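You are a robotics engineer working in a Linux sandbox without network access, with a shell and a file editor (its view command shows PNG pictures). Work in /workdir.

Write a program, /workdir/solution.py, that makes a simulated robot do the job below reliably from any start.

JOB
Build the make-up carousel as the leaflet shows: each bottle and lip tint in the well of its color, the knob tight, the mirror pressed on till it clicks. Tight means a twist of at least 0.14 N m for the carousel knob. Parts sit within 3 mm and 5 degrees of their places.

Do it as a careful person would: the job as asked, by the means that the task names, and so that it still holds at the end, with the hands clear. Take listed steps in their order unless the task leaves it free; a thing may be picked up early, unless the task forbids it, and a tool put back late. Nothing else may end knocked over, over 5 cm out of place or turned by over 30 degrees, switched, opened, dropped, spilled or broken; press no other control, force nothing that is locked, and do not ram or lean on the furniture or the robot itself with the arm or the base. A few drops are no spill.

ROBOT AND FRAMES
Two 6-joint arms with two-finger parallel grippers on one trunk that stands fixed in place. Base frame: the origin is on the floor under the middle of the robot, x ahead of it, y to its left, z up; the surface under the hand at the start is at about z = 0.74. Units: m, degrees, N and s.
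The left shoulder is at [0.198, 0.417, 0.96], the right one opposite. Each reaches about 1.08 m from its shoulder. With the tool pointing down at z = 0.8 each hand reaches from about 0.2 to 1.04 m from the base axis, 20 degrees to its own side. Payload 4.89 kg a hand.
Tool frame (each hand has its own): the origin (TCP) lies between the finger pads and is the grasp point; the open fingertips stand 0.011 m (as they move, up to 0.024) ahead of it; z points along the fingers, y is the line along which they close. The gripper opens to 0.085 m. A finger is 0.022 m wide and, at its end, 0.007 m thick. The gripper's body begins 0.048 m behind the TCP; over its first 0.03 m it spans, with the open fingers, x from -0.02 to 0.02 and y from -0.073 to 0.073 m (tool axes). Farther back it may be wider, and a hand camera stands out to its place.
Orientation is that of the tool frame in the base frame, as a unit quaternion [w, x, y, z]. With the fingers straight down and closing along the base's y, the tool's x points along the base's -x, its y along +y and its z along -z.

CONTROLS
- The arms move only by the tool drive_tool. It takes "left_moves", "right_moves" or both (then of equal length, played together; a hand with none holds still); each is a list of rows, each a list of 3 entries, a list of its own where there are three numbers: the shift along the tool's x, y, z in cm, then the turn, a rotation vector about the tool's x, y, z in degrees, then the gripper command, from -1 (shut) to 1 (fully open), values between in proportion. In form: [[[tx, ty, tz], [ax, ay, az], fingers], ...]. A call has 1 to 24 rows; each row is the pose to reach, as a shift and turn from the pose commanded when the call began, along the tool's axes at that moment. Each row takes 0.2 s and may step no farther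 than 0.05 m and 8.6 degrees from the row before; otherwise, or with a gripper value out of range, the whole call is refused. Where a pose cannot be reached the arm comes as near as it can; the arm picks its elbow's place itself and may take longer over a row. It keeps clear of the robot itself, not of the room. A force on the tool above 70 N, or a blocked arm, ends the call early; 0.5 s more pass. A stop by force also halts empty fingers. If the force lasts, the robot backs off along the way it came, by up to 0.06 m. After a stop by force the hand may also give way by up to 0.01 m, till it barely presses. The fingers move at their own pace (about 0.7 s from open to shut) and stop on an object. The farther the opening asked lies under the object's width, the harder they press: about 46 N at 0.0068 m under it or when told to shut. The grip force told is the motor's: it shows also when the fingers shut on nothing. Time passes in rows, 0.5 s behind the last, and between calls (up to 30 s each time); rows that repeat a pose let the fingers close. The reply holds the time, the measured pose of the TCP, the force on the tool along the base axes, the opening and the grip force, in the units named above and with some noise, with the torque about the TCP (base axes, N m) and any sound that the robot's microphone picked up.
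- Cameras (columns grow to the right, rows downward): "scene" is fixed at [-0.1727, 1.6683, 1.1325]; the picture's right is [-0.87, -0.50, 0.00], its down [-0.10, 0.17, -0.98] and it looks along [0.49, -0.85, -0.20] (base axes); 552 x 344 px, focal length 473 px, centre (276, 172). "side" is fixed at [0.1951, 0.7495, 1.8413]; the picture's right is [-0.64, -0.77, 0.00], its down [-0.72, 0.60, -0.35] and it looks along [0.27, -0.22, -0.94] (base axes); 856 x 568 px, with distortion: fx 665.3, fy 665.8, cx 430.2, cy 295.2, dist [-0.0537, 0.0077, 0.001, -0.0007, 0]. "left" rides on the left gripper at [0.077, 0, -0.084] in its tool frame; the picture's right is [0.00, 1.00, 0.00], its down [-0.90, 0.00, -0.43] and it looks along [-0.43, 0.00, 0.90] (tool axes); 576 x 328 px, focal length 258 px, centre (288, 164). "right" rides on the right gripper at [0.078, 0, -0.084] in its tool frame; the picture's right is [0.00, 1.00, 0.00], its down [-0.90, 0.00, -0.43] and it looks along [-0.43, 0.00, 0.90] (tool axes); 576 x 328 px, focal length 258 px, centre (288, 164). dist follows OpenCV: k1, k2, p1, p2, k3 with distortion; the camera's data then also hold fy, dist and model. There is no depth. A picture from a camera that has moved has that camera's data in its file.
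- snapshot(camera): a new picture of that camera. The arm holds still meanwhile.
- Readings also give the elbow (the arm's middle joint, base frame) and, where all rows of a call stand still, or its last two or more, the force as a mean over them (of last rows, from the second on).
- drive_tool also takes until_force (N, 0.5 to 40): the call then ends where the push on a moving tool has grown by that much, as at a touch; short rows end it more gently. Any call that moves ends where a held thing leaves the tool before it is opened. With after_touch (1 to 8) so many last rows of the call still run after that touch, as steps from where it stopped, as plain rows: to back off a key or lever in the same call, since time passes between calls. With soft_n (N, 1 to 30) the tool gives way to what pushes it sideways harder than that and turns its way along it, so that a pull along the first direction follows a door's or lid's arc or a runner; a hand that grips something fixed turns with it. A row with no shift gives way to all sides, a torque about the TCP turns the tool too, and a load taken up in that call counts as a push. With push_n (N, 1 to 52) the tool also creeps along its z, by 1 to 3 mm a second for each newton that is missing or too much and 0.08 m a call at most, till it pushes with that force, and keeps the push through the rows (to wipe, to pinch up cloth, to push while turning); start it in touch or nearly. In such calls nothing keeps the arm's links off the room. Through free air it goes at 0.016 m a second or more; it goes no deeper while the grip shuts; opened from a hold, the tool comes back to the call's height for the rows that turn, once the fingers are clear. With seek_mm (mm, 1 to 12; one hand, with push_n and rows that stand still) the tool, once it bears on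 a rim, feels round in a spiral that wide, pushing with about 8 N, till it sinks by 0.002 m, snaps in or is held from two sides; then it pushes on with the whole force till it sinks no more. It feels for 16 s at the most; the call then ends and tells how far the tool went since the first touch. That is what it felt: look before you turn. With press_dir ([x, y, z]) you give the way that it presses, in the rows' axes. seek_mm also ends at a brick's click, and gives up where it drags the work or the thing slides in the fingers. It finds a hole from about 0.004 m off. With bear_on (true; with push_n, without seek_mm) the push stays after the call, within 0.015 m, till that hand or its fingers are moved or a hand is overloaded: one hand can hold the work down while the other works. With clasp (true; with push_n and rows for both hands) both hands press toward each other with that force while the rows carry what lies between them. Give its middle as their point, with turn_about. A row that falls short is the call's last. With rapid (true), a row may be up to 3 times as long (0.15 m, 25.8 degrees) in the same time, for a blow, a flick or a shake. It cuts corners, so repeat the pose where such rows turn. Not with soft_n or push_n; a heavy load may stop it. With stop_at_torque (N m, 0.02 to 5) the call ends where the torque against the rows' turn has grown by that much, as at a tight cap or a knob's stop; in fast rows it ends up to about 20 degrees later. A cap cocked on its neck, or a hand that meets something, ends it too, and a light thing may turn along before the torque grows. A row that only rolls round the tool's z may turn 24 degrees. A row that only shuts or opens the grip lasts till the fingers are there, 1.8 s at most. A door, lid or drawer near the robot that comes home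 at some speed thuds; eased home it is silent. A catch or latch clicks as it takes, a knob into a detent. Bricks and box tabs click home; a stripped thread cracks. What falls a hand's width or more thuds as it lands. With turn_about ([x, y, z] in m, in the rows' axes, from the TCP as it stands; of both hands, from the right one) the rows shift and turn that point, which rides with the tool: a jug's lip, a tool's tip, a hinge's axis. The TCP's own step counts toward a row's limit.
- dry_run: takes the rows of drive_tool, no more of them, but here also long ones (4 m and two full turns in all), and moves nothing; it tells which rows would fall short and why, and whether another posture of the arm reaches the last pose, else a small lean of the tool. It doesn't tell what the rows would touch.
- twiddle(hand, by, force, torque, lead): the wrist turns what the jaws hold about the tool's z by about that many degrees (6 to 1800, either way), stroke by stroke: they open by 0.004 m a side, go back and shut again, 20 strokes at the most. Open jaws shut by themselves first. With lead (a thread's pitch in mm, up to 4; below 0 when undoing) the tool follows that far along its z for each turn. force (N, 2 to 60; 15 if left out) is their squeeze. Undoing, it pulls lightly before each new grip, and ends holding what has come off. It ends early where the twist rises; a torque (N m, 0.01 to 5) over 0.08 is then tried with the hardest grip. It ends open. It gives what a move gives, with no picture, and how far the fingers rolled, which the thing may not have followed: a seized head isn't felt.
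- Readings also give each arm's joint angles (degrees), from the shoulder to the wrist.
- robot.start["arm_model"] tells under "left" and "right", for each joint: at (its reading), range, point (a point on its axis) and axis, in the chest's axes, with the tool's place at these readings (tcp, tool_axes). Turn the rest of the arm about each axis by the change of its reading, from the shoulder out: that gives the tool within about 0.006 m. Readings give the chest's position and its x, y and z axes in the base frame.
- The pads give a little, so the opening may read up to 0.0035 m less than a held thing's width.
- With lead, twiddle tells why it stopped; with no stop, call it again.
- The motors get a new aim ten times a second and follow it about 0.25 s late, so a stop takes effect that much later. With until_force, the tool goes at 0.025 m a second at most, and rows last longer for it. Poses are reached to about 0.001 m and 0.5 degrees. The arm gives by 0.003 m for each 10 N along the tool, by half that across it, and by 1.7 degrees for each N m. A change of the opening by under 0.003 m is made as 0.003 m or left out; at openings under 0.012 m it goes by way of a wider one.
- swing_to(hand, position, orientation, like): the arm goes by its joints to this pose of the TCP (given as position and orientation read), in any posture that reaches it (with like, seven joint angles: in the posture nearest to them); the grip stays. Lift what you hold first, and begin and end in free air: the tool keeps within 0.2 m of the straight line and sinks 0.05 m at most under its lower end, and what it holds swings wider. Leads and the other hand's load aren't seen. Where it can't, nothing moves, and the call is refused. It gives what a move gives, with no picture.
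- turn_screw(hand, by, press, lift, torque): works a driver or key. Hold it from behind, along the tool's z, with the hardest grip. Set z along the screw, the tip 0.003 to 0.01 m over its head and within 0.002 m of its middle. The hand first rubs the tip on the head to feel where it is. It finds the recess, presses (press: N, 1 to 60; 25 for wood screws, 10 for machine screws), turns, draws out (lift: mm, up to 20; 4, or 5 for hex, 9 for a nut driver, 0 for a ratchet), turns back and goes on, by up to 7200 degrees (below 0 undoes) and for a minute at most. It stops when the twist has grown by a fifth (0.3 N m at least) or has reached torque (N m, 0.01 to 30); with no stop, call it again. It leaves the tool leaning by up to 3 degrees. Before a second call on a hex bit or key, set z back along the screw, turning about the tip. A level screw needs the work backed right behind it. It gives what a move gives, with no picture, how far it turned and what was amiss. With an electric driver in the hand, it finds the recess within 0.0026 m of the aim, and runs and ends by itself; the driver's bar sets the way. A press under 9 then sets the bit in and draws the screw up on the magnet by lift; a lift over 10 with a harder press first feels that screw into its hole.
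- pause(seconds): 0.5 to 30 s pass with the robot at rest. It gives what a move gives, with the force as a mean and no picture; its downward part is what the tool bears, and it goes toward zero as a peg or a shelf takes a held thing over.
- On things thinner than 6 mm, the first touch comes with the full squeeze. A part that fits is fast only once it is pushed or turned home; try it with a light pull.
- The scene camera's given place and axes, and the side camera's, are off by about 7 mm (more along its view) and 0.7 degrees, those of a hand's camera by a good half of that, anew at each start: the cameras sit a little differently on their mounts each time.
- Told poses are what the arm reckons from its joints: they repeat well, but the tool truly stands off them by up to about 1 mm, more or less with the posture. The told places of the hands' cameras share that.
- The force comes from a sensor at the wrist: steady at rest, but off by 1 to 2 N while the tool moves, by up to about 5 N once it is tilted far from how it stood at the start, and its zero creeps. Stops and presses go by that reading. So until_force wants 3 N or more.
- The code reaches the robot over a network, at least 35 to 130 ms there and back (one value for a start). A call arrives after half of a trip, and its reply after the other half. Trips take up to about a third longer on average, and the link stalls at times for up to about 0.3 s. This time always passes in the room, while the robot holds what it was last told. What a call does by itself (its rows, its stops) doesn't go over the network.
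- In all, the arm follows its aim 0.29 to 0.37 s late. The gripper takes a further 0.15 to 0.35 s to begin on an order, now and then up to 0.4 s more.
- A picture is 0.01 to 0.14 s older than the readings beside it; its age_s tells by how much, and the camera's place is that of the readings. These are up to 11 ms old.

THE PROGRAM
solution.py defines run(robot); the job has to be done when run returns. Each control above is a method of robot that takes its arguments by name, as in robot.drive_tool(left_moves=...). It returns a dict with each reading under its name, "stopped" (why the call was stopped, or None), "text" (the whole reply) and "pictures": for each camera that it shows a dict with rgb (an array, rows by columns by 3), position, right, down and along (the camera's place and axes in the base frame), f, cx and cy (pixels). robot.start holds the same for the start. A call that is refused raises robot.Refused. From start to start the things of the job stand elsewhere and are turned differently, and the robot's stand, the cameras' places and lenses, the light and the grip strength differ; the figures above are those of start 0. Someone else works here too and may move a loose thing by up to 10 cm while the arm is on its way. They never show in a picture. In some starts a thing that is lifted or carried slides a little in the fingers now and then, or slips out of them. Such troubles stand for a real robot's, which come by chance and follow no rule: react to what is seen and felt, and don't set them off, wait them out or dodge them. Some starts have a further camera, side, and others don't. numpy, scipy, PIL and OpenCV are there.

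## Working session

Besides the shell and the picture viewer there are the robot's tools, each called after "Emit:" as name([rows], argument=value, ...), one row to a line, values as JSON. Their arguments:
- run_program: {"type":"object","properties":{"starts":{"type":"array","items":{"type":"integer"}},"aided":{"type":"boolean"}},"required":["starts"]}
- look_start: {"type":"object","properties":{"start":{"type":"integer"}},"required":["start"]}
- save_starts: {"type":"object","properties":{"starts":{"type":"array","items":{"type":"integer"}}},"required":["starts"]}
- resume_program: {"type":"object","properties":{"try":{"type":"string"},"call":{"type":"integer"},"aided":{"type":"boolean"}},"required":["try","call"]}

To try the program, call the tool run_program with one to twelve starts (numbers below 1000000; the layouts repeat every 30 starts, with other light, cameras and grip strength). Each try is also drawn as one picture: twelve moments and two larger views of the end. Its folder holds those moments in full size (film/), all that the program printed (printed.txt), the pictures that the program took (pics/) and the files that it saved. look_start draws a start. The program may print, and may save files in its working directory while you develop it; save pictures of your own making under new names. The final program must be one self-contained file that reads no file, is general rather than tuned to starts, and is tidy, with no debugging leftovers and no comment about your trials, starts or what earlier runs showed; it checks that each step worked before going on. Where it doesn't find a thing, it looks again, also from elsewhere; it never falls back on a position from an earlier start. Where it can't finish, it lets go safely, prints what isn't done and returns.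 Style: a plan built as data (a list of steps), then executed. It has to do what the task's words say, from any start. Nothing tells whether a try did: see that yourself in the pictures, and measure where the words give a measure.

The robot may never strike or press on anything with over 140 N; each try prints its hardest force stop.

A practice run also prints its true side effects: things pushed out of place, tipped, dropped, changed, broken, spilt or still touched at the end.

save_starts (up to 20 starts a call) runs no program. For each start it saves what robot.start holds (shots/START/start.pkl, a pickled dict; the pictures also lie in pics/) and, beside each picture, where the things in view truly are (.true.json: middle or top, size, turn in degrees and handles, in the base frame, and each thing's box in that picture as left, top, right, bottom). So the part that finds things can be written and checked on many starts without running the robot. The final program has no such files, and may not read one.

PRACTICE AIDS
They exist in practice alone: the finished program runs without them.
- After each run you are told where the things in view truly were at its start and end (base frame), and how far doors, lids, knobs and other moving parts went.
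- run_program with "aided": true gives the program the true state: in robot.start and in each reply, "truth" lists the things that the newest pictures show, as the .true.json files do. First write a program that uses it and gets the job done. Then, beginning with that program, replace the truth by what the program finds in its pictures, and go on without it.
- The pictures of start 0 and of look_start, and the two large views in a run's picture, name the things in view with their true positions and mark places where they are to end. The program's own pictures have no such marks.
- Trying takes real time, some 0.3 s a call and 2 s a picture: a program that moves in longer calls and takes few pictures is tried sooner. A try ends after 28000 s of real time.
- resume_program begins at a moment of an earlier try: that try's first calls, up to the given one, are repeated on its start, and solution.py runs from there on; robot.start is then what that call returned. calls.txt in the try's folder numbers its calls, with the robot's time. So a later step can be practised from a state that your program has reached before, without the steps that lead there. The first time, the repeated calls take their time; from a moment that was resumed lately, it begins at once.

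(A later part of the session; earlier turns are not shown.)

View /workdir/runs/052_start175/film.png

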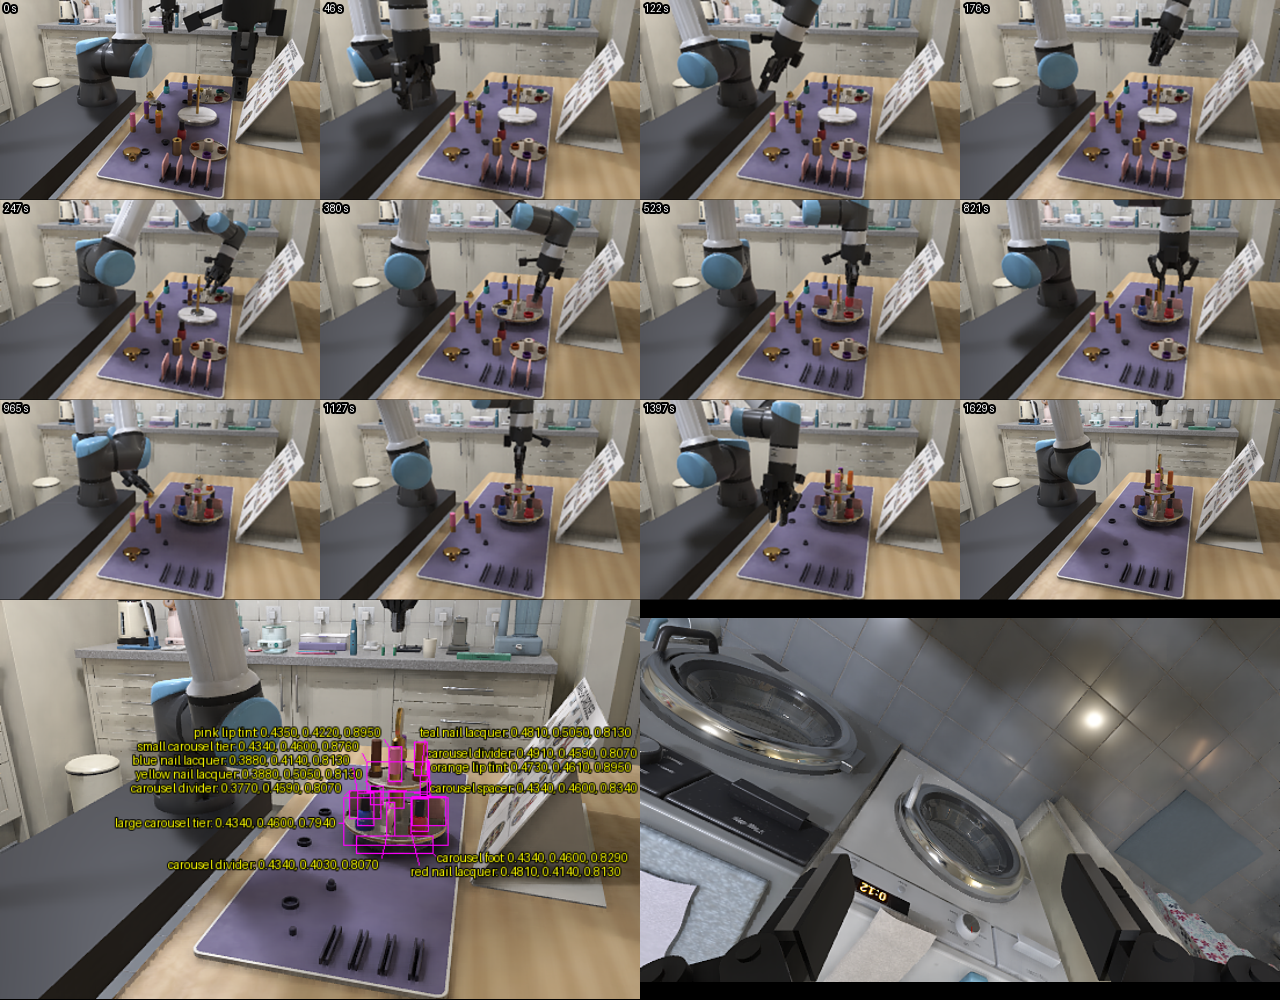

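```bash
cd /workdir && sed -n 2316,2345p solution.py && sed -n 2414,2445p solution.py && sed -n 2630,2662p solution.py; grep -n -i "open(\|pickle\|imwrite\|truth\|debug\|trial\|TODO" solution.py; grep -n "^import\|^from" solution.py; python - <<'E'
import numpy as np
# true end positions: large tier, 4 dividers, 4 bottles, small tier, 3 tints
D={170:[(774,19),(734,-21),(814,-21),(815,60),(734,59),(774,-47),(840,19),(775,84),(709,18),(774,19),(747,-8),(801,-9),(801,45)],
171:[(807,-87),(846,-127),(768,-46),(767,-126),(848,-47),(872,-88),(808,-21),(743,-86),(806,-152),(807,-87),(834,-113),(834,-60),(780,-60)],
172:[(809,36),(765,-1),(846,-7),(852,73),(772,80),(804,-28),(874,31),(814,101),(744,41),(808,36),(781,11),(834,9),(837,62)],
173:[(808,-18),(767,-58),(848,-58),(847,23),(767,22),(809,-83),(872,-17),(807,47),(742,-18),(808,-18),(781,-45),(835,-44),(835,9)],
174:[(484,560),(482,503),(540,559),(485,617),(426,562),(528,513),(530,605),(438,608),(437,516),(484,560),(483,522),(522,559),(485,598)],
175:[(434,460),(434,403),(491,459),(434,516),(377,459),(481,414),(481,505),(388,505),(388,414),(434,460),(435,422),(473,461),(434,498)],
176:[(773,-52),(733,-93),(814,-93),(814,-12),(734,-12),(773,-118),(838,-53),(774,12),(708,-52),(774,-53),(746,-80),(801,-80),(800,-26)],
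177:[(436,519),(432,462),(493,515),(440,575),(379,523),(480,470),(485,562),(394,568),(387,476),(436,519),(433,480),(474,516),(440,556)],
178:[(761,25),(722,-16),(803,-14),(800,67),(720,64),(763,-40),(826,27),(759,90),(697,23),(761,26),(735,-3),(789,0),(786,54)],
179:[(759,101),(723,58),(802,65),(795,146),(715,137),(765,37),(823,108),(752,166),(694,95),(759,102),(734,72),(787,76),(783,130)]}
Y={170:(-135,-135),171:(-46,-45),172:(-139,-137),173:(-135,-134),174:(-91,-91),175:(-90,-89),176:(-135,-135),177:(-94,-94),178:(-133,-133),179:(-129,-130)}
u=lambda a:np.array([np.cos(np.radians(a)),np.sin(np.radians(a))])
for s,P in D.items():
    P=np.array(P,float); a,b=Y[s]
    d=max(min(np.linalg.norm(p-P[0]-57*u(a+k)) for k in (0,90,180,270)) for p in P[1:5])
    o=max(np.linalg.norm(p-P[0]-65*u(a+45+90*i)) for i,p in enumerate(P[5:9]))
    t=max(np.linalg.norm(p-P[9]-38*u(b+90*i)) for i,p in enumerate(P[10:]))
    print(s,'worst mm: dividers %.1f bottles %.1f tints %.1f'%(d,o,t))
E
```

```text
        return self.push_home()

    def press(self):
        """Presses the part onto its pin, and tells whether it has clicked."""
        self.hand.lower(self.tool_at(-3 * MM), LIGHT_TOUCH, CREEP)
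        if self.hand.press_down(self.tool_at(-2 * MM), HELD_PUSH) < 2 * MM and self.hand.clicks == self.clicks:
            raise Setback(f"the {self.step.kind} has missed its pin")
        return self.hand.clicks > self.clicks

    def push_home(self):
        """Pushes on the part's top with the fingertips, which straddle the post if it is on that."""
        hand, opening = self.hand, STRADDLE if self.step.host == "foot" else 0.0
        for _ in range(4):
            tool = Planner(hand, self.thing).push(self.seat, opening, self.step.depth + LOOK_HEIGHT)
            if tool is None:
                break
            hand.grip = tool.inverse @ self.seat
            hand.jaws(opening)
            if not hand.travel_over(tool, self.step.depth + LOOK_HEIGHT):
                continue
            hand.lower(tool.raised(-3 * MM), TOUCH)
            hand.press_down(tool.raised(-3 * MM), FINGERTIP_PUSH)
            self.thing.pose = hand.pose @ hand.grip
            self.withdraw()
            return self.step.finish != "press" or hand.clicks > self.clicks
        return False

    def screw(self):
        """Runs the knob down its thread stroke by stroke and tightens it, which may drag the carousel along."""
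        hand, self.lookout.carousel_in_doubt = self.hand, True
        return self.carry_out(self.take_again, self.withdraw, self.line_up, self.find_way_in)

    def complete(self):
        """Puts the part in and makes sure that it sits: by its twist or click, or else by pictures.

        One that has stayed high is sent home again.
        """
        thing, lookout, step = self.thing, self.lookout, self.step
        self.arrive()
        done = self.carry_out(self.line_up, self.find_way_in)
        for tries_left in (2, 1, 0):
            drop = np.clip(thing.pose.p[2] - self.seat.p[2], 0.0, step.depth)
            thing.host, thing.pose = self.scene.one(step.host), self.seat.raised(drop)
            if done and step.finish in ("screw", "press"):
                return None
            seen = lookout.find_on_seat(self.hand, thing, drop)
            height, thing.pose = seen.pose.p[2] - self.seat.p[2], self.seat
            is_on_post = done and step.host == "foot"
            if seen.score < SEEN or (flat_distance(seen.pose.p, self.seat.p) > TOLERANCE and not is_on_post):
                return lookout.find_off_seat(thing, seen, done and drop < step.spare * MM + TOLERANCE)
            if thing.kind in LARGE_PARTS:
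                thing.pose = Pose(self.seat.p, turn_onto(seen.pose.axis, UP) @ seen.pose.R)
            is_down = done and height < (SEATED if tries_left else TOLERANCE)
            if is_down and (seen.pose.tilt < 2.5 or not tries_left):
                return None
            if tries_left:
                thing.pose = thing.pose.raised(height)
                done = self.send_home(is_down)
        raise Failure(f"the {thing.kind} does not go home")


class Builder:

# ---------------------------------------------------------------------------
# The job, in the leaflet's order
# ---------------------------------------------------------------------------

POST_TOP = 160.5

PLAN = [
    Step("bearing", "foot", 20.0, POST_TOP, finish="push", bite=5.0, spare=117.0),
    Step("large tier", "foot", 29.3, POST_TOP, finish="sink", bite=5.0),
    *[Step("divider", "large tier", PLATE, 16.5, toward(yaw)[:2] * SLOT_RADIUS, yaw, stretch=(3.5, 0.6))
      for yaw in (0, 90, 180, 270)],
    *[Step(f"{colour} bottle", "large tier", PLATE, 16.0, WELLS[colour]) for colour in BOTTLES],
    Step("spacer", "foot", 62.5, POST_TOP, finish="sink", bite=5.0),
    Step("small tier", "foot", 109.0, POST_TOP, like="large tier", finish="sink", bite=5.0),
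    Step("washer", "foot", 147.2, POST_TOP, finish="sink", bite=5.0, spare=5.8),
    Step("knob", "foot", 150.7, POST_TOP, finish="screw", bite=3.4),
    *[Step(f"{colour} tint", "small tier", PLATE, 16.0, WELLS[colour], finish="align") for colour in TINTS],
    Step("mirror", "knob", 20.1, 29.3, like="small tier", finish="press", bite=4.5),
]


def run(robot):
    builder, to_do = Builder(robot), list(PLAN)
    try:
        builder.survey()
        while to_do:
            builder.perform(to_do[0])
            to_do.pop(0)
        print("The carousel is built, and the mirror has clicked.")
    except Exception as trouble:
        print(f"Stopping: {trouble}. Not done: {', '.join(step.kind for step in to_do)}.")
    builder.clear_hands()
1461:    trials = sorted((shifted(Thing(kind, pose), views, others, coarse) for pose in poses), key=by_score)[-3:]
1462:    if trials[-1].score < 0.25:
1463:        return trials[-1]
1464:    best = max((fitted(thing, views, others) for thing in trials), key=by_score)
1915:        camera, things, trials = views[0].device, self.scene.things, []
1921:            trials.append((merit, camera.error, self.scene.poses()))
1923:        _, camera.error, best = max(trials, key=lambda trial: trial[0])
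2118:        guesses, trials = [(held, CENTRED, 3, trust), (held, SWUNG, 10, 1.0)], []
2126:            trials.append((seen.score * weight * (freedom is CENTRED or seen.score > FOUND), seen))
2127:        seen = max(trials, key=lambda trial: trial[0])[1]
8:import collections
9:import contextlib
10:import functools
11:import itertools
12:import math
13:from dataclasses import dataclass, replace
15:import cv2
16:import numpy as np
17:from scipy import ndimage
18:from scipy.spatial import KDTree
19:from scipy.spatial.transform import Rotation
170 worst mm: dividers 1.0 bottles 1.0 tints 1.1
171 worst mm: dividers 1.2 bottles 1.0 tints 0.9
172 worst mm: dividers 1.1 bottles 1.0 tints 1.2
173 worst mm: dividers 1.5 bottles 1.4 tints 0.7
174 worst mm: dividers 1.4 bottles 1.5 tints 0.3
175 worst mm: dividers 1.0 bottles 1.4 tints 1.1
176 worst mm: dividers 1.3 bottles 1.4 tints 1.1
177 worst mm: dividers 0.9 bottles 1.4 tints 1.6
178 worst mm: dividers 0.7 bottles 1.0 tints 1.2
179 worst mm: dividers 1.3 bottles 1.0 tints 1.9
```

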